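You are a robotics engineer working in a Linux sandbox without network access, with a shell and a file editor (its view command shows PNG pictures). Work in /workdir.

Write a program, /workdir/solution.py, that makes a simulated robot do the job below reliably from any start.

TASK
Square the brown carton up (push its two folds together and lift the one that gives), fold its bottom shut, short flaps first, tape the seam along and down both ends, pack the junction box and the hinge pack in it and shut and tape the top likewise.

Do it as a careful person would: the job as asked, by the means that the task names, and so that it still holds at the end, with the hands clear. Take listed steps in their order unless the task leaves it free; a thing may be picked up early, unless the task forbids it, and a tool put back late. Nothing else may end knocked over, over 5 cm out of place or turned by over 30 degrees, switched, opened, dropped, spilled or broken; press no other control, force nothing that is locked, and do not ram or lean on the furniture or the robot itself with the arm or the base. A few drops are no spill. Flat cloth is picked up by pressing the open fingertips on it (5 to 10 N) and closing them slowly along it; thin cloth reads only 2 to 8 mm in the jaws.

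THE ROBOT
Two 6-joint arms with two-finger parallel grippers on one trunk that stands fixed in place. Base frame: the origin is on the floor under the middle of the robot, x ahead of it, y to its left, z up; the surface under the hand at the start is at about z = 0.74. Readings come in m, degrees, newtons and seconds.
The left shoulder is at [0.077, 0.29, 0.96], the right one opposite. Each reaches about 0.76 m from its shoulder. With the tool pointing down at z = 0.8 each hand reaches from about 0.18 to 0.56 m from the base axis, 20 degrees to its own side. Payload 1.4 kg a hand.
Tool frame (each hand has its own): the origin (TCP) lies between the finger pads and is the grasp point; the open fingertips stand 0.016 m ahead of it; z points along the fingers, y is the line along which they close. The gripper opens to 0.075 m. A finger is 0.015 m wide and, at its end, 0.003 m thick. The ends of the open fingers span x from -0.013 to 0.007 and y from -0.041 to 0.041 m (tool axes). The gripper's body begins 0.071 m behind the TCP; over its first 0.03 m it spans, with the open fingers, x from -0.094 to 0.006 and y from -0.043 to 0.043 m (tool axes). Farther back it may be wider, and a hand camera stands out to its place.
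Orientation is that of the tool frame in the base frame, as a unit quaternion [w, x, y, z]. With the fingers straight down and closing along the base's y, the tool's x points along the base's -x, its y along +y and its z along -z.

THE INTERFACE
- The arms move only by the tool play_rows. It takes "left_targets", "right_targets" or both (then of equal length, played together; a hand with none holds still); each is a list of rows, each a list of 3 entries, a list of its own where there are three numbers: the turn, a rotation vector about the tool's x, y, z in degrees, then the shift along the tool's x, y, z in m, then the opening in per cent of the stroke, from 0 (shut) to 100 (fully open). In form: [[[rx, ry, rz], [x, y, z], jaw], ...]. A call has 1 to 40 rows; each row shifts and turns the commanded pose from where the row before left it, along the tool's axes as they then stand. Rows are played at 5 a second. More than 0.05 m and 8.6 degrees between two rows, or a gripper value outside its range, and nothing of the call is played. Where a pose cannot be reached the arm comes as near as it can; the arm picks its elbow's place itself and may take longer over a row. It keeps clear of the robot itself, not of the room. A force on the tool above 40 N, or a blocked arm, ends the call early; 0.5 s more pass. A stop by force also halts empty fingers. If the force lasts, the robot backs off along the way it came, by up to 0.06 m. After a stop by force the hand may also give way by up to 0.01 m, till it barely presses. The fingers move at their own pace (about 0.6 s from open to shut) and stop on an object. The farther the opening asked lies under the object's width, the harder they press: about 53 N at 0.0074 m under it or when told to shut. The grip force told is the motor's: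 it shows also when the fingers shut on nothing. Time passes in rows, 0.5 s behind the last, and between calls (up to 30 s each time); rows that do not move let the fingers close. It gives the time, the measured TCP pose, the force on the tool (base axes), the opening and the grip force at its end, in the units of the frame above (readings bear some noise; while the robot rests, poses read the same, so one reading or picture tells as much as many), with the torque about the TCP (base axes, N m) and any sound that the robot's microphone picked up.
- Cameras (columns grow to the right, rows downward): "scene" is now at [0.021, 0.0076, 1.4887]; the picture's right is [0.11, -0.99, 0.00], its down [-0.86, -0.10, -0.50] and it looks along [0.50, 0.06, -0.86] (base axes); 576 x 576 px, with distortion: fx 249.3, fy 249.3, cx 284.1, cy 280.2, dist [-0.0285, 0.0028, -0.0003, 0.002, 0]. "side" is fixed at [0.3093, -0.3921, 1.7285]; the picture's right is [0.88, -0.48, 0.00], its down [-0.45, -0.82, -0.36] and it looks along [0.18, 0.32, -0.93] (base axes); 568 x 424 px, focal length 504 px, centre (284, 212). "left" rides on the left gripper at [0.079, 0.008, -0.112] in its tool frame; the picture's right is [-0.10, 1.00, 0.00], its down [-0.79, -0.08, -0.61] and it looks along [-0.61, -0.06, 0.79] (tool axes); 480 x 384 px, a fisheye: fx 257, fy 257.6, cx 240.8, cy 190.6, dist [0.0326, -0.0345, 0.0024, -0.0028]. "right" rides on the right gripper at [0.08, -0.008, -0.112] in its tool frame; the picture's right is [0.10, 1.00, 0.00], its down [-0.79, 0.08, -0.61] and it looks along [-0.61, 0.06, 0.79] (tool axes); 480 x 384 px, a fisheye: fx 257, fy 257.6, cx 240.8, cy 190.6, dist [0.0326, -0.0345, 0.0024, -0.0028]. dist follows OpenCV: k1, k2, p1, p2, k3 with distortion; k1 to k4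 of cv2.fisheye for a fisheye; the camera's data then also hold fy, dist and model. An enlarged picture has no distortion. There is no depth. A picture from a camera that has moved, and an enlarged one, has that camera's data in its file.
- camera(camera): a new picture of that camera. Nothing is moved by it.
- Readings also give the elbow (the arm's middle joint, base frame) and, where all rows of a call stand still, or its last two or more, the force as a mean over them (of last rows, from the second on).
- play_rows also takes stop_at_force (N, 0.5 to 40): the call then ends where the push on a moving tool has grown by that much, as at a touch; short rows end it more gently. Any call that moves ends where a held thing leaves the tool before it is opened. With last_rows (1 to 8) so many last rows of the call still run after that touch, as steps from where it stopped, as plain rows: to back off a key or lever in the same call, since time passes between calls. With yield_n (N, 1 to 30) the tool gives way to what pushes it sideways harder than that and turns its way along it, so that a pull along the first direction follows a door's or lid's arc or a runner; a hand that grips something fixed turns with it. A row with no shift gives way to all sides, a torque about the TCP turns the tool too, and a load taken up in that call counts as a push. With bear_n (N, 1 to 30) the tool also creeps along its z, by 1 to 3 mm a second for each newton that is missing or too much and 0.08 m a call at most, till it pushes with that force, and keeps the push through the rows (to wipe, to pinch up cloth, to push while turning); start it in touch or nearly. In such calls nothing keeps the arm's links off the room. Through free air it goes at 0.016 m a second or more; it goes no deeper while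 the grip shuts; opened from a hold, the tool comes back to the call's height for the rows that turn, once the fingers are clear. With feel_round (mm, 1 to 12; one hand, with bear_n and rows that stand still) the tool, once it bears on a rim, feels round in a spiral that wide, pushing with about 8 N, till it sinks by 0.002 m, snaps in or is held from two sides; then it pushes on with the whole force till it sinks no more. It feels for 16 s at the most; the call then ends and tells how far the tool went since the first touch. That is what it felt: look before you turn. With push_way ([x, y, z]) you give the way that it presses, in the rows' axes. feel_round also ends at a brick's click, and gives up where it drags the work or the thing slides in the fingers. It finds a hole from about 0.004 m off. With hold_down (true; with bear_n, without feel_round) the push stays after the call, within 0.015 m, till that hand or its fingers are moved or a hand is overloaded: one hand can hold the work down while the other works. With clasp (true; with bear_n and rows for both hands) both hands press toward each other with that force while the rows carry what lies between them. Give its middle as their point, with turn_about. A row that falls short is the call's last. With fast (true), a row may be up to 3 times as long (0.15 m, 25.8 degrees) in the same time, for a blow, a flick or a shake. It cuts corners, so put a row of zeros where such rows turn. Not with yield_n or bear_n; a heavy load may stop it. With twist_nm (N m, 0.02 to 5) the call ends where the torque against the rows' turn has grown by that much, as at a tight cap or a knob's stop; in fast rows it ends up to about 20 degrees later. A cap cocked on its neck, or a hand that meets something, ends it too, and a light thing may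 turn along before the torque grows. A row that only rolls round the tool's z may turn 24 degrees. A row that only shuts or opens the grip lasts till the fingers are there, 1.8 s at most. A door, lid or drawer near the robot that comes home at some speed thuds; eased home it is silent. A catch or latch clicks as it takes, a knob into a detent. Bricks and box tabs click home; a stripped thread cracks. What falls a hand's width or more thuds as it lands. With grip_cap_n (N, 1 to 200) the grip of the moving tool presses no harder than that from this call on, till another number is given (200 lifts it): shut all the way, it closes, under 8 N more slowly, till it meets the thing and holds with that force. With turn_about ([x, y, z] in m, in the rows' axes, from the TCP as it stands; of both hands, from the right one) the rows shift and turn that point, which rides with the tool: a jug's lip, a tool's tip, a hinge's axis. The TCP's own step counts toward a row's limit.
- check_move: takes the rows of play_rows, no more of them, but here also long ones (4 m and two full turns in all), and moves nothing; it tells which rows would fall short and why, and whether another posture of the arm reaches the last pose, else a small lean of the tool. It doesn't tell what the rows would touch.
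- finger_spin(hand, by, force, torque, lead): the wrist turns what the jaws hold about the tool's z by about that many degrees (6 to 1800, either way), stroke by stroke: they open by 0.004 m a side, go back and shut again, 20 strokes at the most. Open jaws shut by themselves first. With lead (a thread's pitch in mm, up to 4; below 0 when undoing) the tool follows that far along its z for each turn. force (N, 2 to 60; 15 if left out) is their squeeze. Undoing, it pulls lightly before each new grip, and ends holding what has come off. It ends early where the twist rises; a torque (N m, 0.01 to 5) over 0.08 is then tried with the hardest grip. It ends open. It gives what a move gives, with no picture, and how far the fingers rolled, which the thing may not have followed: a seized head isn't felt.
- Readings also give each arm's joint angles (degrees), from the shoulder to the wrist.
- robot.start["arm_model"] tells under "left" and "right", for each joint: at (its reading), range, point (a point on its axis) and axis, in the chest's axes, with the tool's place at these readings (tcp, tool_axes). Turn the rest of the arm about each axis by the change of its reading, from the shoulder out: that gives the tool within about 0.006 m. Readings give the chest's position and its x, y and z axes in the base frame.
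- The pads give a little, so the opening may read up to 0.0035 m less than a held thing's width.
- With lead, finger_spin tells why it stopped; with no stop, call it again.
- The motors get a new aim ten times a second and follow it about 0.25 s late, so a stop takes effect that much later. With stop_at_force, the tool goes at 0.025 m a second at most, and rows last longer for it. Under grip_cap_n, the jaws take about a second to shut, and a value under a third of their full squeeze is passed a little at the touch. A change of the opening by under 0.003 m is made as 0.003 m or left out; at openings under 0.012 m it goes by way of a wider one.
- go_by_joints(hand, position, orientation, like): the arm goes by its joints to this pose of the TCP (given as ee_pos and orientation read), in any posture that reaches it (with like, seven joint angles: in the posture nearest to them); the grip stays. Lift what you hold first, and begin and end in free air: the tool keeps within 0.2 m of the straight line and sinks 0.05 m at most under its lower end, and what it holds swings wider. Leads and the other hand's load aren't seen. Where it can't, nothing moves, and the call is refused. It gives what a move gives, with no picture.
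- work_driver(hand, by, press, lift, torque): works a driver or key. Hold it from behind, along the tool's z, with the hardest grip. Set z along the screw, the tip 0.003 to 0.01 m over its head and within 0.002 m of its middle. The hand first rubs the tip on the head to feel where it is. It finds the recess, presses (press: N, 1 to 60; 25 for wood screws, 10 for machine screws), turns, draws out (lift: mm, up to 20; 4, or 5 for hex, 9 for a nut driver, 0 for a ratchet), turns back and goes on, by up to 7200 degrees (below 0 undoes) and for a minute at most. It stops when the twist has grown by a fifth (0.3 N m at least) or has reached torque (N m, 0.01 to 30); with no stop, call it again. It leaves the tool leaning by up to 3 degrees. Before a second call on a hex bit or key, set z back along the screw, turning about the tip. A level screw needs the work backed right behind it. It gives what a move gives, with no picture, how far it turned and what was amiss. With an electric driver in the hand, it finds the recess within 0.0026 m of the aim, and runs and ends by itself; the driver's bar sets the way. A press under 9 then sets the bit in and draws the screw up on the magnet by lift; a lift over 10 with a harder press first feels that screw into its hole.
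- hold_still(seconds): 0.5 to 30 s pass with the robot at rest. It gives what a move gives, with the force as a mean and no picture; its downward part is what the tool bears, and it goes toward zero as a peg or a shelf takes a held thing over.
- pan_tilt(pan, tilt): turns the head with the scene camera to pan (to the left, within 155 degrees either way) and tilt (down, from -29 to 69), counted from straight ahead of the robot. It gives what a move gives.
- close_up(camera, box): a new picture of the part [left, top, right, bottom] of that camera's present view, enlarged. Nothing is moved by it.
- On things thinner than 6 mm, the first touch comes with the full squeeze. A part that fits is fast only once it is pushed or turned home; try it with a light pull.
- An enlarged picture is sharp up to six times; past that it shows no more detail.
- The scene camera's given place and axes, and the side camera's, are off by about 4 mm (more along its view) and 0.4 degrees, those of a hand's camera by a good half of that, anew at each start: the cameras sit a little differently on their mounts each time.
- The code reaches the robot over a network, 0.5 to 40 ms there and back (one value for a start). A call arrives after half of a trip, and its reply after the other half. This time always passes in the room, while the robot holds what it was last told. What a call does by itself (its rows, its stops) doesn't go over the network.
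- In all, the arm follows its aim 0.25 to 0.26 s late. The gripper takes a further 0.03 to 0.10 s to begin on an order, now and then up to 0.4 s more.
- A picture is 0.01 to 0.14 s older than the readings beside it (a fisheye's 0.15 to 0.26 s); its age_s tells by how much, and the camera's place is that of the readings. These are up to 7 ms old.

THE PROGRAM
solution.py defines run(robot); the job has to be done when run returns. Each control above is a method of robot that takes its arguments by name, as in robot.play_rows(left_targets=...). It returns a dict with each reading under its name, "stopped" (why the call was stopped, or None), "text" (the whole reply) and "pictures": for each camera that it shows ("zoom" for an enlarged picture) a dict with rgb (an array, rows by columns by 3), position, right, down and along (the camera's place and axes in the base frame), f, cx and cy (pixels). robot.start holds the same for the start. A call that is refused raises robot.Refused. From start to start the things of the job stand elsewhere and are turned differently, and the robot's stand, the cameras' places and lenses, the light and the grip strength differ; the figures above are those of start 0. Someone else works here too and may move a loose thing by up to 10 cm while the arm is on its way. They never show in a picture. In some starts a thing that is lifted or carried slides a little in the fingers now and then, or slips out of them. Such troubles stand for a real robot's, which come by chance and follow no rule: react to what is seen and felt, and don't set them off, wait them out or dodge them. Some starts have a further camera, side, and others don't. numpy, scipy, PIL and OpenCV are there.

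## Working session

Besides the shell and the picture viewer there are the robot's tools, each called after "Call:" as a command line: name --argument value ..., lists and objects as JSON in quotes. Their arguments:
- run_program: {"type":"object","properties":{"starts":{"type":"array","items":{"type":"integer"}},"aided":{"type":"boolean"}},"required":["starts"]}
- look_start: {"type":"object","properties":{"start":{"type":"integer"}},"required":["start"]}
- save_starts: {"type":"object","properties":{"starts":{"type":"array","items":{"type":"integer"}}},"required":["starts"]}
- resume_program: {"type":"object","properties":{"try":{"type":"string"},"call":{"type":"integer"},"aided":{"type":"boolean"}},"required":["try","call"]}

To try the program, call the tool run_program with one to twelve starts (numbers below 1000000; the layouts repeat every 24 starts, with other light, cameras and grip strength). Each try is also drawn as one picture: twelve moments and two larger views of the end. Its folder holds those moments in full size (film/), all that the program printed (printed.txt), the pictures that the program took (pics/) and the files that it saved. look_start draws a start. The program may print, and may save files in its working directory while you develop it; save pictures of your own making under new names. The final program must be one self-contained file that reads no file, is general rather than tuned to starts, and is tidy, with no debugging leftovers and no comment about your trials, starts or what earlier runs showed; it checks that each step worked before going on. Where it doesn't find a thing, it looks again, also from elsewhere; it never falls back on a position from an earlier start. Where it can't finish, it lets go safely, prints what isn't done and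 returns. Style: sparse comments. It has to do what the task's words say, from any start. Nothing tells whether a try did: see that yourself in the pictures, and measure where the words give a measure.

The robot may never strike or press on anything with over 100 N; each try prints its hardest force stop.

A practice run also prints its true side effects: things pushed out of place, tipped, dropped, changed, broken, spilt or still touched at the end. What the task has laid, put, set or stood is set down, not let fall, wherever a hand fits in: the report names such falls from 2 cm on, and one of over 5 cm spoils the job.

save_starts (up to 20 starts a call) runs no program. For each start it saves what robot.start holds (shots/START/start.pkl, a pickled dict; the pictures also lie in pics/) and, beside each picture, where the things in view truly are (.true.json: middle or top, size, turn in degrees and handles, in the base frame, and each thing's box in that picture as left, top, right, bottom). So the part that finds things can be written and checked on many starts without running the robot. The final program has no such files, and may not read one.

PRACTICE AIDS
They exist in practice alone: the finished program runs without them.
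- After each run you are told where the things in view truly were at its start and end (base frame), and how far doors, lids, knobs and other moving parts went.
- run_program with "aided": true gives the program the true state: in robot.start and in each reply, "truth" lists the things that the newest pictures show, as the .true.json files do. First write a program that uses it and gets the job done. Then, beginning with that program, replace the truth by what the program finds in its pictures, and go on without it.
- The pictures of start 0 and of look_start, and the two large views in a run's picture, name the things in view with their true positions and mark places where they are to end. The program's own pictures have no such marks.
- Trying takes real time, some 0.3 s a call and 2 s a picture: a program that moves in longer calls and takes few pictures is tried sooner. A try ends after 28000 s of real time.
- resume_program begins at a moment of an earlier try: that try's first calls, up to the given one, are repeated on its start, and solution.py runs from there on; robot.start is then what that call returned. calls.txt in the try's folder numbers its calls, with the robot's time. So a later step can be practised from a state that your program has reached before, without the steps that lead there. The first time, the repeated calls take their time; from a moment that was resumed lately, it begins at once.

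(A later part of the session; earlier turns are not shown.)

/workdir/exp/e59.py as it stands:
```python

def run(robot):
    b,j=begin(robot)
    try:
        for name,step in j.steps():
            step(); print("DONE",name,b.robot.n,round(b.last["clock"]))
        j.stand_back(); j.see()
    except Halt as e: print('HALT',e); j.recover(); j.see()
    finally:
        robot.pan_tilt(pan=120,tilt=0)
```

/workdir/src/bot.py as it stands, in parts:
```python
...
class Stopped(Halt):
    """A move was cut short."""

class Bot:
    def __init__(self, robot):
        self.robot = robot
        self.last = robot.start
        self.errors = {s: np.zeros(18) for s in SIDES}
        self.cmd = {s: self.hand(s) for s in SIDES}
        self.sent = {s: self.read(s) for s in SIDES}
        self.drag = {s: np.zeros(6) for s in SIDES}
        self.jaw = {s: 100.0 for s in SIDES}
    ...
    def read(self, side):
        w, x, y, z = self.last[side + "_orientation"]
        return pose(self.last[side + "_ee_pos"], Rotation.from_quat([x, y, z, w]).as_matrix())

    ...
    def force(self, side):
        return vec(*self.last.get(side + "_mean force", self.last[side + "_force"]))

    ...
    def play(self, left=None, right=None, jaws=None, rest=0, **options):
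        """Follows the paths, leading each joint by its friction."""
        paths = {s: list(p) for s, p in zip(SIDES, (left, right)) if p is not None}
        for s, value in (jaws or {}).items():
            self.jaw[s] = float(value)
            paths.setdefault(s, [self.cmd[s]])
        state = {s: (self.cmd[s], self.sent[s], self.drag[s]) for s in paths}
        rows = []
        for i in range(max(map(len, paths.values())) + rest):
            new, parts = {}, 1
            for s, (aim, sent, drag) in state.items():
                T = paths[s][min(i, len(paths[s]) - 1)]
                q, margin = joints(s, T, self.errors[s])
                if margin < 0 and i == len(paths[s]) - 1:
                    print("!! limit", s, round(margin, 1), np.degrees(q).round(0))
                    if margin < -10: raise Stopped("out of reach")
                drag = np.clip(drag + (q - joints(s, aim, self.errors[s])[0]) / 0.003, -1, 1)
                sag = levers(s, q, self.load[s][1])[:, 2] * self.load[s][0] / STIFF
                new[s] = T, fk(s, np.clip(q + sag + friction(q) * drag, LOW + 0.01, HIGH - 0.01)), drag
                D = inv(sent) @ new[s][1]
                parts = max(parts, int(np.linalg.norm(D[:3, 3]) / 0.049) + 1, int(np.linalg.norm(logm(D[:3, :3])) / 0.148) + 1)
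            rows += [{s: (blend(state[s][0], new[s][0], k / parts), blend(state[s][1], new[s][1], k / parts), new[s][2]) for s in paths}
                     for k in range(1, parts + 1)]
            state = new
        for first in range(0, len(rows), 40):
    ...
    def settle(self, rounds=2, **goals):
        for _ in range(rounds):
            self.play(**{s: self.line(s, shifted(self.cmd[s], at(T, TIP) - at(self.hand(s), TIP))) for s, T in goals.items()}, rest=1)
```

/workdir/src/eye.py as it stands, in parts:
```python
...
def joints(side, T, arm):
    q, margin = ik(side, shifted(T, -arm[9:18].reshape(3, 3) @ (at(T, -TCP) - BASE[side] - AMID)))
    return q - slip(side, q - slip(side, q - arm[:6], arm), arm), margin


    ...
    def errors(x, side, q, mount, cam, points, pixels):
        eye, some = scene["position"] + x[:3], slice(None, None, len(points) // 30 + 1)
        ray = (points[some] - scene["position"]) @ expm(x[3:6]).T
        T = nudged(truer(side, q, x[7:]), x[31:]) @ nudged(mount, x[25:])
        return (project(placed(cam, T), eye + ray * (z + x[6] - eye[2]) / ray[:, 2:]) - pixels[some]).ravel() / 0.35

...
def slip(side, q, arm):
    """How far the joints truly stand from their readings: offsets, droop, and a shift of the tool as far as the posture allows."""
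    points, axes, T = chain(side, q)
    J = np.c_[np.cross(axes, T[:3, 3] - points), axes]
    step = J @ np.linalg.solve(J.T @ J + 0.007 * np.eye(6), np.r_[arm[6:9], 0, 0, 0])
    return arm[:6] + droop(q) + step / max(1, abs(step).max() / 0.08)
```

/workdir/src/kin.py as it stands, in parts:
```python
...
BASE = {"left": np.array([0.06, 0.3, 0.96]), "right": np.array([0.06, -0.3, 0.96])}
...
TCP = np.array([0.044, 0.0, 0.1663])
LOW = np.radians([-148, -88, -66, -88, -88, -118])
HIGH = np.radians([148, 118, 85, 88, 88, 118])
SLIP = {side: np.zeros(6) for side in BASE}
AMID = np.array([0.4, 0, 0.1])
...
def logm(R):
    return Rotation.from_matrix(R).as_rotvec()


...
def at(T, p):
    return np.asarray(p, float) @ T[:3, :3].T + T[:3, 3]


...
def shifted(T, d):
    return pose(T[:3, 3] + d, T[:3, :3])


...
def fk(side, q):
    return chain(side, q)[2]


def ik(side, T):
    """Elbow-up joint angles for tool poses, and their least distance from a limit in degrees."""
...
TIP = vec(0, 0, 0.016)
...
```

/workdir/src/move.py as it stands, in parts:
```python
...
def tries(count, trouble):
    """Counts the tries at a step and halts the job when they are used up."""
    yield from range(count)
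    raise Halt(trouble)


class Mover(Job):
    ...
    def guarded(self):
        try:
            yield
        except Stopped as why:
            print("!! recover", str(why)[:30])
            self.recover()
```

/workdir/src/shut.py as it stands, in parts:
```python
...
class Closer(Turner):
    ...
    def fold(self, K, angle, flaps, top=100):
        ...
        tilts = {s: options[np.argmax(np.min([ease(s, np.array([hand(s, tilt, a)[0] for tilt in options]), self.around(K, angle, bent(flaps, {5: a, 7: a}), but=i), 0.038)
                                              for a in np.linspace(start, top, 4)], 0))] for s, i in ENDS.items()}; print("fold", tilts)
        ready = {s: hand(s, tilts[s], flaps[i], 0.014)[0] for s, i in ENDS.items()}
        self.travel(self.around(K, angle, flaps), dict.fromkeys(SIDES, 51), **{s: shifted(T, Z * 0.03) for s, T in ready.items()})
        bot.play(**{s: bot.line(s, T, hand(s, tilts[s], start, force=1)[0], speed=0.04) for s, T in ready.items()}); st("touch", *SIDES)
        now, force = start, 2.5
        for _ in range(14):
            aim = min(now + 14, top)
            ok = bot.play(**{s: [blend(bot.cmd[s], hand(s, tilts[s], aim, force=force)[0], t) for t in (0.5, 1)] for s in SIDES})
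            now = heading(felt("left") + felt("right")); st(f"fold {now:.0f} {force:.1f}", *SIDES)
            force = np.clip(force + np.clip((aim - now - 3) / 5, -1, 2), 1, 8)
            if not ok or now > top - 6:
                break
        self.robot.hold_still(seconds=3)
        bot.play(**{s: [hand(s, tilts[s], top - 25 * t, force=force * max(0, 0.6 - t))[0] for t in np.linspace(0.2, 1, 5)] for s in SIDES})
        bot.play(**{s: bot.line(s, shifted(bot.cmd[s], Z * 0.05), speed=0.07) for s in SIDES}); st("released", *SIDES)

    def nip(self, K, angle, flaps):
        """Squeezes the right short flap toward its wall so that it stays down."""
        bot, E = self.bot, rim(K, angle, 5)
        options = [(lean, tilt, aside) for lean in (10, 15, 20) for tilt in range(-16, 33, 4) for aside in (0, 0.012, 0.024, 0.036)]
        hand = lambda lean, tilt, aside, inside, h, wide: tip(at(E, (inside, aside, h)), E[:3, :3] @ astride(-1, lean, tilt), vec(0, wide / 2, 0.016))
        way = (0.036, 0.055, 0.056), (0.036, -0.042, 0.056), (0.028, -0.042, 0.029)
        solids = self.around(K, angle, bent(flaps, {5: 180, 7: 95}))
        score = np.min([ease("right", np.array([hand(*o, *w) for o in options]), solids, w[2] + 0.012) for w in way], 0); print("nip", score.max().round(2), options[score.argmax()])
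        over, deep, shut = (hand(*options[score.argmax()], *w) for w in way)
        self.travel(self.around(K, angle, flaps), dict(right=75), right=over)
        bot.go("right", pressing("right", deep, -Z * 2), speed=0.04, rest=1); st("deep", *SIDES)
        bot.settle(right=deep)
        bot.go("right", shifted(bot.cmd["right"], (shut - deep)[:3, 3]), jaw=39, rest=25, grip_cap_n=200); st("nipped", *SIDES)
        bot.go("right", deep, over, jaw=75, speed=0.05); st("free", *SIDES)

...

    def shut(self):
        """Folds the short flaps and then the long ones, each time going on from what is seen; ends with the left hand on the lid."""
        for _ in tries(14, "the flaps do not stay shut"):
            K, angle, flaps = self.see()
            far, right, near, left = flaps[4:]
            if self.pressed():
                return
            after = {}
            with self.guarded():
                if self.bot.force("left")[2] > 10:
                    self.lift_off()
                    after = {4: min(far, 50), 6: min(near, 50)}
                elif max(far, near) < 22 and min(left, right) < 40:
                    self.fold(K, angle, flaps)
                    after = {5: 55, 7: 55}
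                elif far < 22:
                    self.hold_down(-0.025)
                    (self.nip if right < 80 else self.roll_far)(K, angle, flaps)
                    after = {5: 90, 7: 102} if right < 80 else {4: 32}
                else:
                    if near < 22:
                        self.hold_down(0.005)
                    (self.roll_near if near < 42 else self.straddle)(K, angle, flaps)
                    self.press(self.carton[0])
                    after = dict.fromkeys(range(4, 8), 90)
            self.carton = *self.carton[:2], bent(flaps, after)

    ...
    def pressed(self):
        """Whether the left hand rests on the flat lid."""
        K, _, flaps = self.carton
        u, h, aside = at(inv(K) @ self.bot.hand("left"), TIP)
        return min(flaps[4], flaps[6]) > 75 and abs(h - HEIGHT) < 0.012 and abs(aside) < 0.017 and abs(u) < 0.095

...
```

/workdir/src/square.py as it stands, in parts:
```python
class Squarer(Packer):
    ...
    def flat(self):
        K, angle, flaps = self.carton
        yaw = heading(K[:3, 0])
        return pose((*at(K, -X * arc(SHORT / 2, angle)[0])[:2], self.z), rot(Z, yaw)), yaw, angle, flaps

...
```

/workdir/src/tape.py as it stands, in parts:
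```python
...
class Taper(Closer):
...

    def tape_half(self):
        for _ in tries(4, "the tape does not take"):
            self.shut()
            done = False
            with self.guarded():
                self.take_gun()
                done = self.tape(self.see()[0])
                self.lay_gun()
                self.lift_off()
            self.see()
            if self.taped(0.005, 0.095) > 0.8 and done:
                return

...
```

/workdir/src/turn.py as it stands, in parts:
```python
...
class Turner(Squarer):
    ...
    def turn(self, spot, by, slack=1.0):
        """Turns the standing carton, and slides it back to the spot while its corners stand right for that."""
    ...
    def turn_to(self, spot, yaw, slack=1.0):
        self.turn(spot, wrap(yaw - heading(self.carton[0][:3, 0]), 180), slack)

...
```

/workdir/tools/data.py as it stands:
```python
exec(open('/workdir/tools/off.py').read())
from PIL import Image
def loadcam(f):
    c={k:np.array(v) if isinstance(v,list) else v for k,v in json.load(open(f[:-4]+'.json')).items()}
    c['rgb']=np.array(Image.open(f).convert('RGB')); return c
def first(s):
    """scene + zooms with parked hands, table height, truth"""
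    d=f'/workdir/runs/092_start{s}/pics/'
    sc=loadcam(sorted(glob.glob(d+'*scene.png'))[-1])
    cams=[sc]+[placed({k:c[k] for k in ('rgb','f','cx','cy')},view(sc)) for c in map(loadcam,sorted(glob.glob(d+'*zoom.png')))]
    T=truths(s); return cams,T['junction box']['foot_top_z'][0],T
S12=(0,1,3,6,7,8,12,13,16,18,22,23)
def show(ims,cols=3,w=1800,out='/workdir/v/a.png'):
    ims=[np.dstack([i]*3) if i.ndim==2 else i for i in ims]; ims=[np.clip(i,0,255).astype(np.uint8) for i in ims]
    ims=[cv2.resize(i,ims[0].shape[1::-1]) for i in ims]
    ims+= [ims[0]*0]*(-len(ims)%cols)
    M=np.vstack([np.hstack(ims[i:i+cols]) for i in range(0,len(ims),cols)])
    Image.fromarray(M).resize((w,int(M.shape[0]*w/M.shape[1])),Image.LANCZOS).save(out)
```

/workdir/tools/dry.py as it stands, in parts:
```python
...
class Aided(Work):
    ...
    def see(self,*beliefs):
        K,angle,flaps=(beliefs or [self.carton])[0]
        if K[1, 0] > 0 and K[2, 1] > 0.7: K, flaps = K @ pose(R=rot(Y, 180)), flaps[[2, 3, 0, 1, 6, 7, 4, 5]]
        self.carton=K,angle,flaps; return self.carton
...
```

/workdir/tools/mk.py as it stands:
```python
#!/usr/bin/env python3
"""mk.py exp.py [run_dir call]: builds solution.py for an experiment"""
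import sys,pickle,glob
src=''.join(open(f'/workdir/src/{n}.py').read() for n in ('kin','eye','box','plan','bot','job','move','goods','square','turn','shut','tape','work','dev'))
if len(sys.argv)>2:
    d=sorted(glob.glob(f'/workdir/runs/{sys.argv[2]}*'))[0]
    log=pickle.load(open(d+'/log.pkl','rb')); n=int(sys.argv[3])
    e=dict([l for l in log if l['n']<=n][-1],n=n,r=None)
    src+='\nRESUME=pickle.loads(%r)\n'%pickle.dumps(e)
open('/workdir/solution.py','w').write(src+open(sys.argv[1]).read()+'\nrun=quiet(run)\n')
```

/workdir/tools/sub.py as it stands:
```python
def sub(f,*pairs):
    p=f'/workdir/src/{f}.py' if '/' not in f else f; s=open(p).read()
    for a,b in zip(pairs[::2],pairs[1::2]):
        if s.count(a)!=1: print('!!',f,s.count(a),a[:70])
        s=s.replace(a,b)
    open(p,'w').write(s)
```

```bash
cd /workdir && cat src/turn.py
```

```text
CORNERED = -130


class Turner(Squarer):
    """Stands the carton up, turns it and lays it down."""

    drag = 1.0

    def tip_up(self, K, angle, flaps, spot, yaws):
        """Tips the lying carton up by the upper flap of one end and stands it at a spot."""
        bot = self.bot
        shape = boards(angle, flaps)
        i = max((4, 6), key=lambda i: (K @ shape[4 + i][0])[2, 3])
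        facing = heading(-K[:3, 1])
        foot = pose((*at(K, -Y * (HEIGHT if flaps[0] > 45 else CREASES[0] + FLAP))[:2], self.z), rot(Z, facing))
        carton = lambda F, tilt: F @ pose(R=rot(Y, tilt)) @ inv(foot) @ K
        options = [(s, g, k) for s in (-0.05, -0.025, 0, 0.025, 0.05) for g in range(-45, 50, 15) for k in (1, -1)]
        grips = np.array([shape[4 + i][0] @ pose((s, FLAP / 2 - 0.032, 0), frame(rot(Z, g) @ -Y, k * Z)) for s, g, k in options])

        def hands(F, tilt, out=0.0):
            T = carton(F, np.clip(tilt, 30, 62)) @ grips
            T[:, :, 3] = (carton(F, tilt) @ pose(Y * out) @ grips)[:, :, 3]
            return T @ pose(-TIP)

        best = -np.inf,
        for yaw in yaws:
            goal = pose(spot, rot(Z, facing + wrap(yaw + 90 - facing, 180))) @ pose(-X * (SHORT / 2 + BOARD))
            for side in SIDES:
                score = np.min([ease(side, hands(F, tilt, out), self.around(carton(F, tilt), angle, flaps, but=i), 0.04)
                                for F, tilt, out in ((foot, 0, 0.06), (foot, 0, 0), (foot, 30, 0), (goal, 62, 0), (goal, 90, 0), (goal, 90, 0.05))], 0)
                score = np.minimum(score, 1) - [abs(s) * 4 + abs(g) / 200 + abs(yaw - yaws[0]) / 100 for s, g, _ in options]
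                if score.max() > best[0]:
                    best = score.max(), side, score.argmax(), goal
        score, side, n, goal = best; print("stand", round(score, 2), side, options[n], heading(goal[:3, 0]).round())
        hand = lambda *state: hands(*state)[n]
        self.travel(self.around(K, angle, flaps), {side: 66}, **{**REST, side: hand(foot, 0, 0.06)})
        self.carton = carton(goal, 90), angle, bent(flaps, {i: 0})
        bot.go(side, hand(foot, 0), speed=0.06); st("in", side)
        bot.play(**{side: [hand(foot, tilt) for tilt in range(3, 31, 3)]}); st("raised", side)
        bot.grip(side, 0, grip_cap_n=45); st("pinch", side)
        if bot.opening(side) < 0.001:
            raise Stopped("the flap is not in the hand")
        bot.go(side, hand(shifted(foot, Z * 0.025), 30), hand(shifted(goal, Z * 0.025), 62), speed=0.08, spin=25); st("over", side)
        bot.go(side, hand(goal, 62), speed=0.04); st("down", side)
        bot.grip(side, 30); st("loose", side)
        bot.play(**{side: [hand(goal, tilt) for tilt in range(64, 91, 2)]}, jaws={side: 45}); st("stood", side)
        bot.go(side, hand(goal, 90, 0.05), jaw=60, speed=0.06); st("free", side)
        self.rest()

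    def stroke(self, K, angle, flaps, by):
        """Turns the shut carton on the spot with a fingertip on each of two opposite walls."""
        bot, sense = self.bot, np.sign(by)
        yaw = heading(K[:3, 0])
        first = -90 - 14 * sense + wrap(yaw + 90 + 14 * sense, 90)
        by = sense * min(abs(by), 48 - sense * (first + 90))
        out, along = (LONG / 2 + BOARD, 0.04) if abs(wrap(first - yaw, 180)) < 45 else (SHORT / 2 + BOARD, 0.055)
        turns = np.linspace(0, by, 3 + int(abs(by) / 5))
        paths = {}
        for s in SIDES:
            walls = [pose(K[:3, 3], rot(Z, first + t + 180 * (s == "left"))) for t in turns]
            point = lambda n, gap: at(walls[n], (out + gap, sense * along, HEIGHT - 0.025))
            R, score = attitude(s, [(point(n, 0.004), self.around(pose(K[:3, 3], rot(Z, turns[n]) @ K[:3, :3]), angle, flaps)) for n in (0, len(turns) // 2, -1)], like=down(-SIGN[s] * 75, 55)); score < 0.4 and print("!! att", s, round(score, 2))
            paths[s] = [pressing(s, touch(point(n, gap), walls[n][:3, 0], R), -walls[n][:3, 0] * (0 if gap else self.drag))
                        for n, gap in [(0, 0.022)] + [(n, 0) for n in range(len(turns))] + [(-1, 0.022)]]
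        self.travel(self.around(K, angle, flaps), dict.fromkeys(SIDES, 0), **{s: p[0] for s, p in paths.items()}); st("ready", *SIDES)
        bot.play(**{s: bot.line(s, p[1], speed=0.05) + p[2:-1] + p[-2:-1] + bot.line(s, p[-1], start=p[-2]) for s, p in paths.items()}); st(f"turned {yaw + by:.0f}", *SIDES)
        self.carton = nudged(K, vec(0, 0, 0, 0, 0, np.radians(by) * 0.8)), angle, flaps
        return by

    def centre(self, K, angle, flaps, spot, by):
        """Takes the shut carton's left and right corner between the open fingers and slides it to a spot."""
        bot = self.bot
        yaw = wrap(heading(K[:3, 0]) + 90, 180) - 90
        shift = np.r_[spot[:2] - K[:2, 3], 0]
        steps = np.linspace(0, 1, 3 + int(max(abs(by) / 4, np.linalg.norm(shift) / 0.01)))
        paths = {}
        for s in SIDES:
            def hand(t, gap):
                C = pose(K[:3, 3] + t * shift, rot(Z, yaw + t * by + 180 * (s == "left")))
                inward = heading(C[:3, 0]) - 135
                off = np.clip(wrap(-SIGN[s] * 65 - inward), -16, 16)
                R = down(inward + off, 52)
                p = at(C, (LONG / 2 + BOARD, SHORT / 2 + BOARD, HEIGHT - 0.028)) + rot(Z, inward - off) @ X * 0.0375 - rot(Z, inward) @ X * (gap + 0.004)
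                return pressing(s, tip(p, R), rot(Z, inward - 10) @ X * (0 if gap else 1 + self.drag))
            paths[s] = [hand(0, 0.05)] + [hand(t, 0) for t in steps] + [hand(1, 0.05)]
        self.travel(self.around(K, angle, flaps), dict.fromkeys(SIDES, 100), **{s: p[0] for s, p in paths.items()}); st("ready", *SIDES)
        bot.play(**{s: bot.line(s, p[1], speed=0.06) for s, p in paths.items()}); st("clamped", *SIDES)
        bot.play(**{s: p[2:-1] for s, p in paths.items()}, rest=1); st("moved", *SIDES)
        bot.play(**{s: bot.line(s, p[-1], speed=0.08) for s, p in paths.items()}); st(f"centred {yaw + by:.0f} {spot}", *SIDES)
        self.carton = nudged(K, vec(*shift, 0, 0, np.radians(by))), angle, flaps

    def turn(self, spot, by, slack=1.0):
        """Turns the standing carton, and slides it back to the spot while its corners stand right for that."""
        K, angle, flaps = self.see()
        for n in tries(14, "the carton does not turn"):
            yaw, tried = heading(K[:3, 0]), 0
            away, slant = np.linalg.norm((spot[:2] - K[:2, 3]) / (0.025, 0.045)) > slack + n // 9, wrap(yaw - CORNERED, 180)
            turned = abs(by) < 7 * (slack + n // 9)
            if turned and not away:
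                return
            with self.guarded():
                if away and -24 < slant < 32:
                    tried = np.clip(slant + by, -20, 22) - slant
                    self.centre(K, angle, flaps, spot, tried)
                else:
                    tried = self.stroke(K, angle, flaps, -slant if turned else by)
            K, angle, flaps = self.see()
            by -= tried + wrap(heading(K[:3, 0]) - yaw - tried, 180)

    def topple(self, K, angle, flaps):
        """Lays the upside-down carton on its side: the left hand tips it, the right one stops its foot and then lets it down."""
        bot = self.bot
        tall, wide = HEIGHT + CREASES[0] + FLAP, SHORT + 2 * BOARD
        foot = pose((*K[:2, 3], self.z), rot(Z, -90 + wrap(heading(K[:3, 0]), 180))) @ pose(X * wide / 2)
        tilted = lambda a: foot @ pose(R=rot(Y, a))
        solids = lambda a: self.around(tilted(a) @ inv(foot) @ K, angle, flaps)
        spots = dict(push=(vec(-wide, 0, tall - 0.025), -X), stop=(vec(0, 0, 0.006), X), catch=(vec(-0.095, 0, tall), Z))
        place = lambda name, a, gap: at(tilted(a), spots[name][0] + spots[name][1] * gap)
        L, _ = attitude("left", [(place("push", a, 0.004), solids(a)) for a in (0, 45)], like=down(-70, 55))
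        R, score = attitude("right", [(place("stop", 0, 0.004), solids(20))], like=down(70, 58) @ rot(Z, -90))
        level = np.array([rot(tilted(68)[:3, 2], spin) @ down(heading(-foot[:3, 0]), lean) for spin in (0, -15, 15, -30, 30, -45, 45) for lean in (45, 35, 25)])
        C, score = attitude("right", [(place("catch", a, 0.01), solids(a)) for a in (40, 75)], 0.05, like=level[0], among=level); print("catch", round(score, 2))
        finger = lambda name, a, gap=0.0: touch(place(name, a, gap), tilted(a)[:3, :3] @ spots[name][1], dict(push=L, stop=R, catch=C)[name])
        self.travel(solids(0), dict.fromkeys(SIDES, 0), left=finger("push", 0, 0.025), right=shifted(finger("stop", 0, 0.025), Z * 0.02))
        bot.play(left=bot.line("left", finger("push", 0, 0.008), speed=0.05), right=bot.line("right", finger("stop", 0, 0.015), finger("stop", 0, 0.004), speed=0.05)); st("ready", *SIDES)
        self.carton = tilted(90) @ inv(foot) @ K, angle, flaps
        bot.play(left=[finger("push", a) for a in range(0, 23, 2)]); st("tilted", *SIDES)
        out = shifted(finger("stop", 0, 0.11), Z * 0.04)
        bot.go("right", out)
        bot.go("right", shifted(out, Z * 0.19), shifted(finger("catch", 60), Z * 0.05), finger("catch", 42, 0.008), jaw=66); st("catch", *SIDES)
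        bot.play(left=[finger("push", a) for a in range(24, 45, 2)]); st("tipped", *SIDES)
        for r in (range(42, 60, 3), range(60, 76, 3)):
            bot.play(left=bot.line("left", finger("push", 44, 0.04)), right=[finger("catch", a) for a in r]); st("down", *SIDES)
        bot.go("right", shifted(finger("catch", 75), foot[:3, 0] * 0.08 + Z * 0.01)); st("free", *SIDES)
        self.rest()

    def turn_to(self, spot, yaw, slack=1.0):
        self.turn(spot, wrap(yaw - heading(self.carton[0][:3, 0]), 180), slack)

    def upright(self):
        return self.carton[0][2, 1] > 0.7

    def stand(self, spot, yaws):
        """Stands the lying carton up, with the end on top that counted as its bottom."""
        self.carton = upended(*self.carton)
        for _ in tries(4, "the carton does not stand up"):
            lying = self.carton
            with self.guarded():
                self.tip_up(*lying, spot, yaws)
            self.see(self.carton, lying)
            if self.upright():
                return

    def lay_down(self):
        for _ in tries(4, "the carton does not lie down"):
            self.turn_to(self.spot + Y * 0.05, -177)
            standing = self.carton
            with self.guarded():
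                self.topple(*standing)
            self.see(self.carton, standing)
            if not self.upright():
                return
```

```bash
cd /workdir && grep -h " deep " runs/09*/out.txt runs/10*/out.txt | sed 's/.* R/R/' | tr '\n' '|'; echo; grep -n "def joints" -A12 src/eye.py; grep -n "def truer" -B12 -A6 src/eye.py; grep -n "turn_to\|self.turn(" src/*.py
```

```text
R94,1,-26 F0,0,5 o57|R83,6,-18 F0,0,3 o57|R72,-54,1 F-4,-2,15 o57|R69,-52,-23 F-3,-1,17 o56|R91,-99,-73 F-7,-6,18 o56|R88,17,-26 F0,1,4 o57|
104:def joints(side, T, arm):
105-    q, margin = ik(side, shifted(T, -arm[9:18].reshape(3, 3) @ (at(T, -TCP) - BASE[side] - AMID)))
106-    return q - slip(side, q - slip(side, q - arm[:6], arm), arm), margin
107-
108-
109-def calibrate(scene, z, shots, doubt):
110-    """Fits the scene camera's place, the table's height, each arm's errors and its camera's mount to matched pictures."""
111-    arms = [np.r_[vec(0.01, 0.01, 0.015), k * vec(0.05, 0.04, 0.05), [0.009 * k] * 3, [0.005 * k] * 9, [0.002] * 3, [0.004] * 3] for k in doubt]
112-    spread = np.r_[[0.004] * 3, [0.007] * 3, 0.01, *arms, ([0.0008] * 3 + [0.003] * 3) * len(shots)]
113-
114-    def errors(x, side, q, mount, cam, points, pixels):
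115-        eye, some = scene["position"] + x[:3], slice(None, None, len(points) // 30 + 1)
116-        ray = (points[some] - scene["position"]) @ expm(x[3:6]).T
86-        if len(a) < 15:
87-            return None
88-        a, b = np.array(a), np.array(b)
89-        keep = cv2.findHomography(a[:, :2] * 1000, b[:, :2] * 1000, cv2.RANSAC, 3 if reach > 10 else 1.2)[1].ravel() > 0
90-        if keep.sum() < 15:
91-            return None
92-        points, pixels, V = b[keep], project(cam, a[keep]), view(cam)
93-        fit = least_squares(lambda d: np.r_[(project(placed(cam, nudged(V, d)), points) - pixels).ravel(), d[:3] * 50, d[3:] * 10], np.zeros(6), loss="soft_l1")
94-        cam = placed(cam, nudged(V, fit.x))
95-    return cam, points, pixels
96-
97-
98:def truer(side, q, arm):
99-    """The tool's true pose at read joint angles."""
100-    T = fk(side, q + slip(side, q, arm))
101-    return shifted(T, arm[9:18].reshape(3, 3) @ (at(T, -TCP) - BASE[side] - AMID))
102-
103-
104-def joints(side, T, arm):
src/tape.py:123:        self.turn_to(self.site, -107, 1.5)
src/tape.py:125:        self.turn(self.spot, 180)
src/turn.py:139:    def turn_to(self, spot, yaw, slack=1.0):
src/turn.py:140:        self.turn(spot, wrap(yaw - heading(self.carton[0][:3, 0]), 180), slack)
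src/turn.py:158:            self.turn_to(self.spot + Y * 0.05, -177)
```

```bash
cd /workdir && python3 - <<'E'
exec(open('tools/sub.py').read())
sub('shut','ok = bot.play(**{s: [blend','bot.play(**{s: [blend','if not ok or now > top - 6','if now > top - 6',
'''        bot.settle(right=deep)
''','''        if bot.force("right")[2] > 12:
            raise Stopped("the hand does not get astride the wall")
        bot.settle(right=deep)
''',
'def shut(self):','def shut(self, spot):',
'''            K, angle, flaps = self.see()
            far, right, near, left = flaps[4:]
            if self.pressed():
                return
            after = {}
            with self.guarded():
                if self.bot.force("left")[2] > 10:
''','''            self.see()
            if self.pressed():
                return
            leaning = self.bot.force("left")[2] > 10 and not self.holding
            if not (leaning or self.holding):
                self.turn_to(spot, -107, 1.6)
            K, angle, flaps = self.carton
            (far, right, near, left), after = flaps[4:], {}
            with self.guarded():
                if leaning:
''','min(left, right) < 40','min(left, right) < 45')
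sub('tape','def tape_half(self):','def tape_half(self, spot):','self.shut()','self.shut(spot)',
'''        self.turn_to(self.site, -107, 1.5)
        self.tape_half()
        self.turn(self.spot, 180)
        self.tape_half()''','''        self.tape_half(self.site)
        self.turn(self.spot, 180)
        self.tape_half(self.spot)''')
sub('turn','''        K, angle, flaps = self.see()
        for n in tries(14''','''        K, angle, flaps = self.carton
        for n in tries(14''')
sub('bot','''                T = paths[s][min(i, len(paths[s]) - 1)]
                q, margin = joints(s, T, self.errors[s])
                if margin < 0 and i == len(paths[s]) - 1:
                    print("!! limit", s, round(margin, 1), np.degrees(q).round(0))
                    if margin < -10: raise Stopped("out of reach")
                drag = np.clip(drag + (q - joints(s, aim, self.errors[s])[0]) / 0.003, -1, 1)''',
'''                T = paths[s][min(i, len(paths[s]) - 1)]
                q = joints(s, T, self.errors[s])
                drag = np.clip(drag + (q - joints(s, aim, self.errors[s])) / 0.003, -1, 1)''',
'paths = {s: list(p) for s, p in','paths = {s: [nearest(s, T) for T in p] for s, p in',
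'class Bot:','''def nearest(side, T):
    """T, or where a joint's limit forbids it, the fingertips in their place and the hand turned as little as may be."""
    q, margin = ik(side, T)
    if margin > 0.5:
        return T
    miss = lambda P: np.r_[at(P - T, TIP), 0.03 * logm(P[:3, :3] @ T[:3, :3].T)]
    bounds = LOW + SLIP[side] + 0.01, HIGH + SLIP[side] - 0.01
    fit = least_squares(lambda q: miss(fk(side, q)), np.clip(q, *bounds), bounds=bounds); margin < -5 and print(f"!{side[0]}{margin:.0f}", end=" ")
    if np.linalg.norm(fit.fun) > 0.015:
        raise Stopped("out of reach")
    return fk(side, fit.x)


class Bot:''')
sub('eye','''    q, margin = ik(side, shifted(T, -arm[9:18].reshape(3, 3) @ (at(T, -TCP) - BASE[side] - AMID)))
    return q - slip(side, q - slip(side, q - arm[:6], arm), arm), margin''','''    q = ik(side, shifted(T, -arm[9:18].reshape(3, 3) @ (at(T, -TCP) - BASE[side] - AMID)))[0]
    return q - slip(side, q - slip(side, q - arm[:6], arm), arm)''')
sub('kin','LOW = np.radians([-148, -88, -66,','LOW = np.radians([-148, -88, -64,')
E
grep -n "joints(" src/*.py | grep -v go_by; python3 tools/mk.py exp/e59.py && python3 tools/dry.py exp/e59.py 18 | cut -c1-2500
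```

```text
src/bot.py:87:                q = joints(s, T, self.errors[s])
src/bot.py:88:                drag = np.clip(drag + (q - joints(s, aim, self.errors[s])) / 0.003, -1, 1)
src/eye.py:104:def joints(side, T, arm):
18 749s cpu 13: spot [0.385 0. 0.74 ] [ 0.415 -0.03 0.74 ] | DONE find the things 0 0 | grasp 1.0 0 (0, 0, 0) | grasp 1.05 0 (0, 18, 0) | slide 9 {'left': ([-0.14, -0.03], 9), 'right': ([0.05, 0.09], 9)} | DONE square the carton 57 112 | stand 0.53 right (0, -30, 1) -16.0 | fold {'left': np.int64(16), 'right': np.int64(16)} | hold [-0.3 -0.9 -0.3] [ 0.1 0.3 -0.9] | nip 0.76 (20, 12, 0.024) | roll 0.8 (0, 75) | roll 0.52 (0, 85) | gun 25.0 | tab 16 | gun 25.0 | tab 16 | DONE shut and tape the bottom 222 380 | catch 1.0 | stand 0.85 left (0, -30, 1) -145.0 | DONE turn the carton over 248 440 | grasp 0.29 1 (0, 12, 0) | grasp 0.45 10 (0, 0, 0) | DONE pack the goods 270 488 | fold {'left': np.int64(16), 'right': np.int64(16)} | hold [-0.1 -0.9 -0.3] [-0. 0.3 -0.9] | nip 0.8 (20, 12, 0.024) | roll 0.23 (0, 65) | roll 0.27 (0, 75) | gun 25.0 | tab 16 | !! att left 0.39 | gun 25.0 | tab 16 | DONE shut and tape the top 425 745 | 
```

Call:
run_program --starts '[0,1,3,18]' --aided true

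```text
start 0: the program ran to its end; ended at 647 s after 361 calls; force stops 0; side effects: none; picture: runs/106_start0/film.png
truly, at the start (base frame, m): junction box middle [0.461, 0.146, 0.761], turned 44.0 degrees; brown carton inside top [0.42, -0.111, 0.813], turned -97.0 degrees; hinge pack middle [0.564, 0.109, 0.757], turned 101.0 degrees; red tape gun middle [0.483, -0.47, 0.769], turned -24.0 degrees; brown carton left bottom flap middle [0.386, -0.077, 0.748], turned to 0.0 degrees (shut 90.0, open 0.0); brown carton right bottom flap middle [0.361, -0.275, 0.744], turned to -0.0 degrees (shut 90.0, open 0.0); brown carton front bottom flap middle [0.378, -0.106, 0.741], turned to 0.0 degrees (shut 90.0, open 0.0); brown carton right wall middle [0.438, -0.285, 0.744], turned to 2.0 degrees (shut 90.0, open 0.0); brown carton left wall middle [0.463, -0.086, 0.748], turned to 2.0 degrees (shut 90.0, open 0.0); brown carton back bottom flap middle [0.361, -0.245, 0.75], turned to 0.0 degrees (shut 90.0, open 0.0); brown carton back wall middle [0.442, -0.255, 0.75], turned to 178.0 degrees (shut 90.0, open 0.0); brown carton back top flap middle [0.522, -0.265, 0.75], turned to 0.0 degrees (shut 90.0, open 0.0); brown carton left top flap middle [0.54, -0.096, 0.748], turned to 0.0 degrees (shut 90.0, open 0.0); brown carton front top flap middle [0.54, -0.126, 0.741], turned to 0.0 degrees (shut 90.0, open 0.0)
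truly, at the end (base frame, m): brown carton middle [0.751, -0.224, 0.856], turned 81.0 degrees; junction box middle [0.51, 0.28, 0.761], turned -2.0 degrees; brown carton inside top [0.68, -0.212, 0.896], turned 81.0 degrees; hinge pack middle [0.59, 0.18, 0.757], turned 167.0 degrees; brown carton back wall middle [0.61, -0.197, 0.856], turned to 91.7 degrees (shut 90.0, open 0.0); brown carton back bottom flap middle [0.645, -0.203, 0.902], turned to 90.2 degrees (shut 90.0, open 0.0); brown carton left bottom flap middle [0.67, -0.276, 0.898], turned to 89.9 degrees (shut 90.0, open 0.0); brown carton left wall middle [0.664, -0.311, 0.856], turned to 88.3 degrees (shut 90.0, open 0.0); red tape gun middle [0.492, -0.479, 0.769], turned -23.0 degrees; brown carton back top flap middle [0.61, -0.197, 0.775], turned to 0.6 degrees (shut 90.0, open 0.0); brown carton front bottom flap middle [0.716, -0.218, 0.902], turned to 90.2 degrees (shut 90.0, open 0.0); brown carton right bottom flap middle [0.69, -0.145, 0.898], turned to 89.9 degrees (shut 90.0, open 0.0); brown carton left top flap middle [0.664, -0.31, 0.779], turned to 1.2 degrees (shut 90.0, open 0.0); brown carton right wall middle [0.697, -0.11, 0.856], turned to 88.3 degrees (shut 90.0, open 0.0)
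truly, parts that move: brown carton left bottom flap turns from 90 (shut) to 0 (open) degrees: 0 at the start, 0 to 107.8 on the way, 89.9 at the end; brown carton right bottom flap turns from 90 (shut) to 0 (open) degrees: -0 at the start, -0 to 152.5 on the way, 89.9 at the end; brown carton front bottom flap turns from 90 (shut) to 0 (open) degrees: 0 at the start, 0 to 90.4 on the way, 90.2 at the end; brown carton right wall turns from 90 (shut) to 0 (open) degrees: 2 at the start, 2 to 135 on the way, 88.3 at the end; brown carton left wall turns from 90 (shut) to 0 (open) degrees: 2 at the start, 2 to 135 on the way, 88.3 at the end; brown carton back bottom flap turns from 90 (shut) to 0 (open) degrees: 0 at the start, -38.2 to 90.4 on the way, 90.2 at the end; brown carton back wall turns from 90 (shut) to 0 (open) degrees: 178 at the start, 45 to 178 on the way, 91.7 at the end; brown carton back top flap turns from 90 (shut) to 0 (open) degrees: 0 at the start, -1.2 to 2.2 on the way, 0.6 at the end

start 1: the program ran to its end; ended at 633 s after 386 calls; force stops 0; side effects: none; picture: runs/106_start1/film.png
truly, at the start (base frame, m): brown carton middle [0.587, -0.179, 0.743], turned -9.0 degrees; junction box middle [0.5, 0.09, 0.762], turned 120.0 degrees; brown carton inside top [0.581, -0.218, 0.815], turned -9.0 degrees; hinge pack middle [0.625, 0.17, 0.758], turned -166.0 degrees; brown carton left bottom flap middle [0.545, -0.25, 0.749], turned to 0.0 degrees (shut 90.0, open 0.0); brown carton left wall middle [0.557, -0.174, 0.749], turned to 2.0 degrees (shut 90.0, open 0.0); brown carton front bottom flap middle [0.574, -0.259, 0.743], turned to 0.0 degrees (shut 90.0, open 0.0); brown carton left top flap middle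 [0.57, -0.098, 0.749], turned to 0.0 degrees (shut 90.0, open 0.0); brown carton front top flap middle [0.6, -0.099, 0.743], turned to 0.0 degrees (shut 90.0, open 0.0); brown carton back bottom flap middle [0.712, -0.282, 0.752], turned to 0.0 degrees (shut 90.0, open 0.0); brown carton back wall middle [0.725, -0.202, 0.752], turned to 178.0 degrees (shut 90.0, open 0.0); brown carton back top flap middle [0.738, -0.121, 0.752], turned to 0.0 degrees (shut 90.0, open 0.0)
truly, at the end (base frame, m): brown carton middle [0.451, 0.028, 0.858], turned -106.0 degrees; junction box middle [0.548, 0.359, 0.762], turned -173.0 degrees; brown carton inside top [0.52, 0.008, 0.897], turned -106.0 degrees; hinge pack middle [0.616, 0.256, 0.758], turned 175.0 degrees; brown carton left bottom flap middle [0.537, 0.068, 0.9], turned to 90.0 degrees (shut 90.0, open 0.0); brown carton front bottom flap middle [0.486, 0.018, 0.903], turned to 90.3 degrees (shut 90.0, open 0.0); brown carton left wall middle [0.548, 0.102, 0.858], turned to 87.2 degrees (shut 90.0, open 0.0); brown carton right wall middle [0.49, -0.093, 0.858], turned to 87.2 degrees (shut 90.0, open 0.0); brown carton back bottom flap middle [0.553, -0.009, 0.903], turned to 90.3 degrees (shut 90.0, open 0.0); brown carton right bottom flap middle [0.502, -0.06, 0.899], turned to 91.0 degrees (shut 90.0, open 0.0); brown carton front top flap middle [0.452, 0.028, 0.777], turned to 0.6 degrees (shut 90.0, open 0.0); brown carton left top flap middle [0.548, 0.103, 0.78], turned to -1.1 degrees (shut 90.0, open 0.0); brown carton right top flap middle [0.49, -0.093, 0.78], turned to 1.0 degrees (shut 90.0, open 0.0); brown carton back wall middle [0.587, -0.019, 0.858], turned to 92.8 degrees (shut 90.0, open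 0.0); brown carton back top flap middle [0.587, -0.019, 0.777], turned to 0.7 degrees (shut 90.0, open 0.0)
truly, parts that move: brown carton left bottom flap turns from 90 (shut) to 0 (open) degrees: 0 at the start, 0 to 104.5 on the way, 90 at the end; brown carton left wall turns from 90 (shut) to 0 (open) degrees: 2 at the start, 2 to 135 on the way, 87.2 at the end; brown carton front bottom flap turns from 90 (shut) to 0 (open) degrees: 0 at the start, 0 to 90.4 on the way, 90.3 at the end; brown carton left top flap turns from 90 (shut) to 0 (open) degrees: 0 at the start, -1.8 to 0.4 on the way, -1.1 at the end; brown carton front top flap turns from 90 (shut) to 0 (open) degrees: 0 at the start, -0.9 to 4.6 on the way, 0.6 at the end; brown carton back bottom flap turns from 90 (shut) to 0 (open) degrees: 0 at the start, -34.9 to 90.4 on the way, 90.3 at the end; brown carton back wall turns from 90 (shut) to 0 (open) degrees: 178 at the start, 45 to 178 on the way, 92.8 at the end; brown carton back top flap turns from 90 (shut) to 0 (open) degrees: 0 at the start, -1.9 to 1.6 on the way, 0.7 at the end

start 3: the program ran to its end; ended at 485 s after 264 calls; force stops 0; side effects: none; picture: runs/106_start3/film.png
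truly, at the start (base frame, m): brown carton middle [0.521, -0.123, 0.734], turned -80.0 degrees; junction box middle [0.492, 0.115, 0.754], turned 33.0 degrees; brown carton inside top [0.482, -0.13, 0.806], turned -80.0 degrees; hinge pack middle [0.594, 0.157, 0.75], turned -89.0 degrees; brown carton back bottom flap middle [0.466, -0.275, 0.743], turned to 0.0 degrees (shut 90.0, open 0.0); red tape gun middle [0.563, -0.5, 0.762], turned -12.0 degrees; brown carton back wall middle [0.546, -0.261, 0.743], turned to 178.0 degrees (shut 90.0, open 0.0)
truly, at the end (base frame, m): brown carton middle [0.431, -0.029, 0.849], turned -103.0 degrees; junction box middle [0.519, 0.283, 0.754], turned -3.0 degrees; brown carton inside top [0.5, -0.046, 0.889], turned -103.0 degrees; hinge pack middle [0.6, 0.179, 0.75], turned -12.0 degrees; brown carton right wall middle [0.477, -0.146, 0.849], turned to 89.5 degrees (shut 90.0, open 0.0); brown carton right bottom flap middle [0.485, -0.111, 0.891], turned to 90.0 degrees (shut 90.0, open 0.0); brown carton left bottom flap middle [0.516, 0.018, 0.893], turned to 87.2 degrees (shut 90.0, open 0.0); brown carton front bottom flap middle [0.458, -0.036, 0.917], turned to 51.5 degrees (shut 90.0, open 0.0); brown carton left wall middle [0.524, 0.052, 0.849], turned to 89.5 degrees (shut 90.0, open 0.0); brown carton right top flap middle [0.477, -0.145, 0.772], turned to 1.0 degrees (shut 90.0, open 0.0); brown carton back bottom flap middle [0.542, -0.057, 0.916], turned to 53.2 degrees (shut 90.0, open 0.0); brown carton left top flap middle [0.524, 0.052, 0.772], turned to 1.2 degrees (shut 90.0, open 0.0); brown carton front top flap middle [0.431, -0.029, 0.768], turned to 1.1 degrees (shut 90.0, open 0.0);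 brown carton back wall middle [0.57, -0.064, 0.849], turned to 90.5 degrees (shut 90.0, open 0.0); brown carton back top flap middle [0.57, -0.064, 0.768], turned to 0.4 degrees (shut 90.0, open 0.0)
truly, parts that move: brown carton back bottom flap turns from 90 (shut) to 0 (open) degrees: 0 at the start, -41.1 to 90.3 on the way, 53.2 at the end; brown carton back wall turns from 90 (shut) to 0 (open) degrees: 178 at the start, 45 to 178 on the way, 90.5 at the end; brown carton front bottom flap turns from 90 (shut) to 0 (open) degrees: 0 at the start, 0 to 90.3 on the way, 51.5 at the end; brown carton left bottom flap turns from 90 (shut) to 0 (open) degrees: 0 at the start, 0 to 94.2 on the way, 87.2 at the end; brown carton back top flap turns from 90 (shut) to 0 (open) degrees: 0 at the start, -1.4 to 1.8 on the way, 0.4 at the end; brown carton left wall turns from 90 (shut) to 0 (open) degrees: 2 at the start, 2 to 135 on the way, 89.5 at the end; brown carton front top flap turns from 90 (shut) to 0 (open) degrees: 0 at the start, -1 to 2.2 on the way, 1.1 at the end; brown carton left top flap turns from 90 (shut) to 0 (open) degrees: 0 at the start, -1.4 to 1.3 on the way, 1.2 at the end

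start 18: the program ran to its end; ended at 650 s after 410 calls; force stops 0; side effects: none; picture: runs/106_start18/film.png
truly, at the start (base frame, m): brown carton middle [0.348, -0.097, 0.742], turned -71.0 degrees; junction box middle [0.33, 0.09, 0.761], turned 3.0 degrees; brown carton inside top [0.311, -0.11, 0.814], turned -71.0 degrees; hinge pack middle [0.479, 0.093, 0.757], turned 113.0 degrees; brown carton back wall middle [0.393, -0.23, 0.751], turned to 178.0 degrees (shut 90.0, open 0.0); brown carton back top flap middle [0.47, -0.203, 0.751], turned to 0.0 degrees (shut 90.0, open 0.0); brown carton back bottom flap middle [0.316, -0.256, 0.751], turned to 0.0 degrees (shut 90.0, open 0.0); brown carton left wall middle [0.338, -0.069, 0.748], turned to 2.0 degrees (shut 90.0, open 0.0); brown carton front top flap middle [0.425, -0.071, 0.742], turned to 0.0 degrees (shut 90.0, open 0.0); brown carton front bottom flap middle [0.271, -0.124, 0.742], turned to 0.0 degrees (shut 90.0, open 0.0); brown carton left top flap middle [0.412, -0.044, 0.748], turned to 0.0 degrees (shut 90.0, open 0.0); brown carton left bottom flap middle [0.265, -0.094, 0.748], turned to 0.0 degrees (shut 90.0, open 0.0); leaflet middle [0.656, -0.202, 0.873], turned -95.0 degrees; red tape gun middle [0.315, -0.486, 0.769], turned 1.0 degrees
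truly, at the end (base frame, m): brown carton middle [0.354, -0.011, 0.857], turned -105.0 degrees; junction box middle [0.509, 0.314, 0.761], turned 1.0 degrees; brown carton inside top [0.424, -0.03, 0.896], turned -105.0 degrees; hinge pack middle [0.559, 0.158, 0.757], turned 164.0 degrees; brown carton left bottom flap middle [0.439, 0.033, 0.898], turned to 90.0 degrees (shut 90.0, open 0.0); brown carton left wall middle [0.45, 0.067, 0.857], turned to 88.2 degrees (shut 90.0, open 0.0); brown carton right wall middle [0.397, -0.13, 0.857], turned to 88.2 degrees (shut 90.0, open 0.0); brown carton right bottom flap middle [0.407, -0.096, 0.898], turned to 90.2 degrees (shut 90.0, open 0.0); brown carton front bottom flap middle [0.389, -0.02, 0.902], turned to 90.3 degrees (shut 90.0, open 0.0); brown carton back bottom flap middle [0.458, -0.043, 0.902], turned to 90.3 degrees (shut 90.0, open 0.0); brown carton left top flap middle [0.45, 0.067, 0.779], turned to -1.0 degrees (shut 90.0, open 0.0); red tape gun middle [0.327, -0.491, 0.769], turned 0.0 degrees; brown carton right top flap middle [0.397, -0.129, 0.779], turned to 1.0 degrees (shut 90.0, open 0.0); brown carton front top flap middle [0.355, -0.011, 0.775], turned to 0.5 degrees (shut 90.0, open 0.0); brown carton back wall middle [0.492, -0.052, 0.857], turned to 91.8 degrees (shut 90.0, open 0.0); leaflet middle [0.656, -0.202, 0.873], turned -95.0 degrees
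truly, parts that move: brown carton back wall turns from 90 (shut) to 0 (open) degrees: 178 at the start, 45 to 178 on the way, 91.8 at the end; brown carton back top flap turns from 90 (shut) to 0 (open) degrees: 0 at the start, -3 to 1.3 on the way, 1 at the end; brown carton back bottom flap turns from 90 (shut) to 0 (open) degrees: 0 at the start, -33.1 to 90.4 on the way, 90.3 at the end; brown carton left wall turns from 90 (shut) to 0 (open) degrees: 2 at the start, 2 to 135 on the way, 88.2 at the end; brown carton front top flap turns from 90 (shut) to 0 (open) degrees: 0 at the start, -0.2 to 4.9 on the way, 0.5 at the end; brown carton front bottom flap turns from 90 (shut) to 0 (open) degrees: 0 at the start, 0 to 90.4 on the way, 90.3 at the end; brown carton left top flap turns from 90 (shut) to 0 (open) degrees: 0 at the start, -2.9 to 0 on the way, -1 at the end; brown carton left bottom flap turns from 90 (shut) to 0 (open) degrees: 0 at the start, 0 to 98.9 on the way, 90 at the end
```

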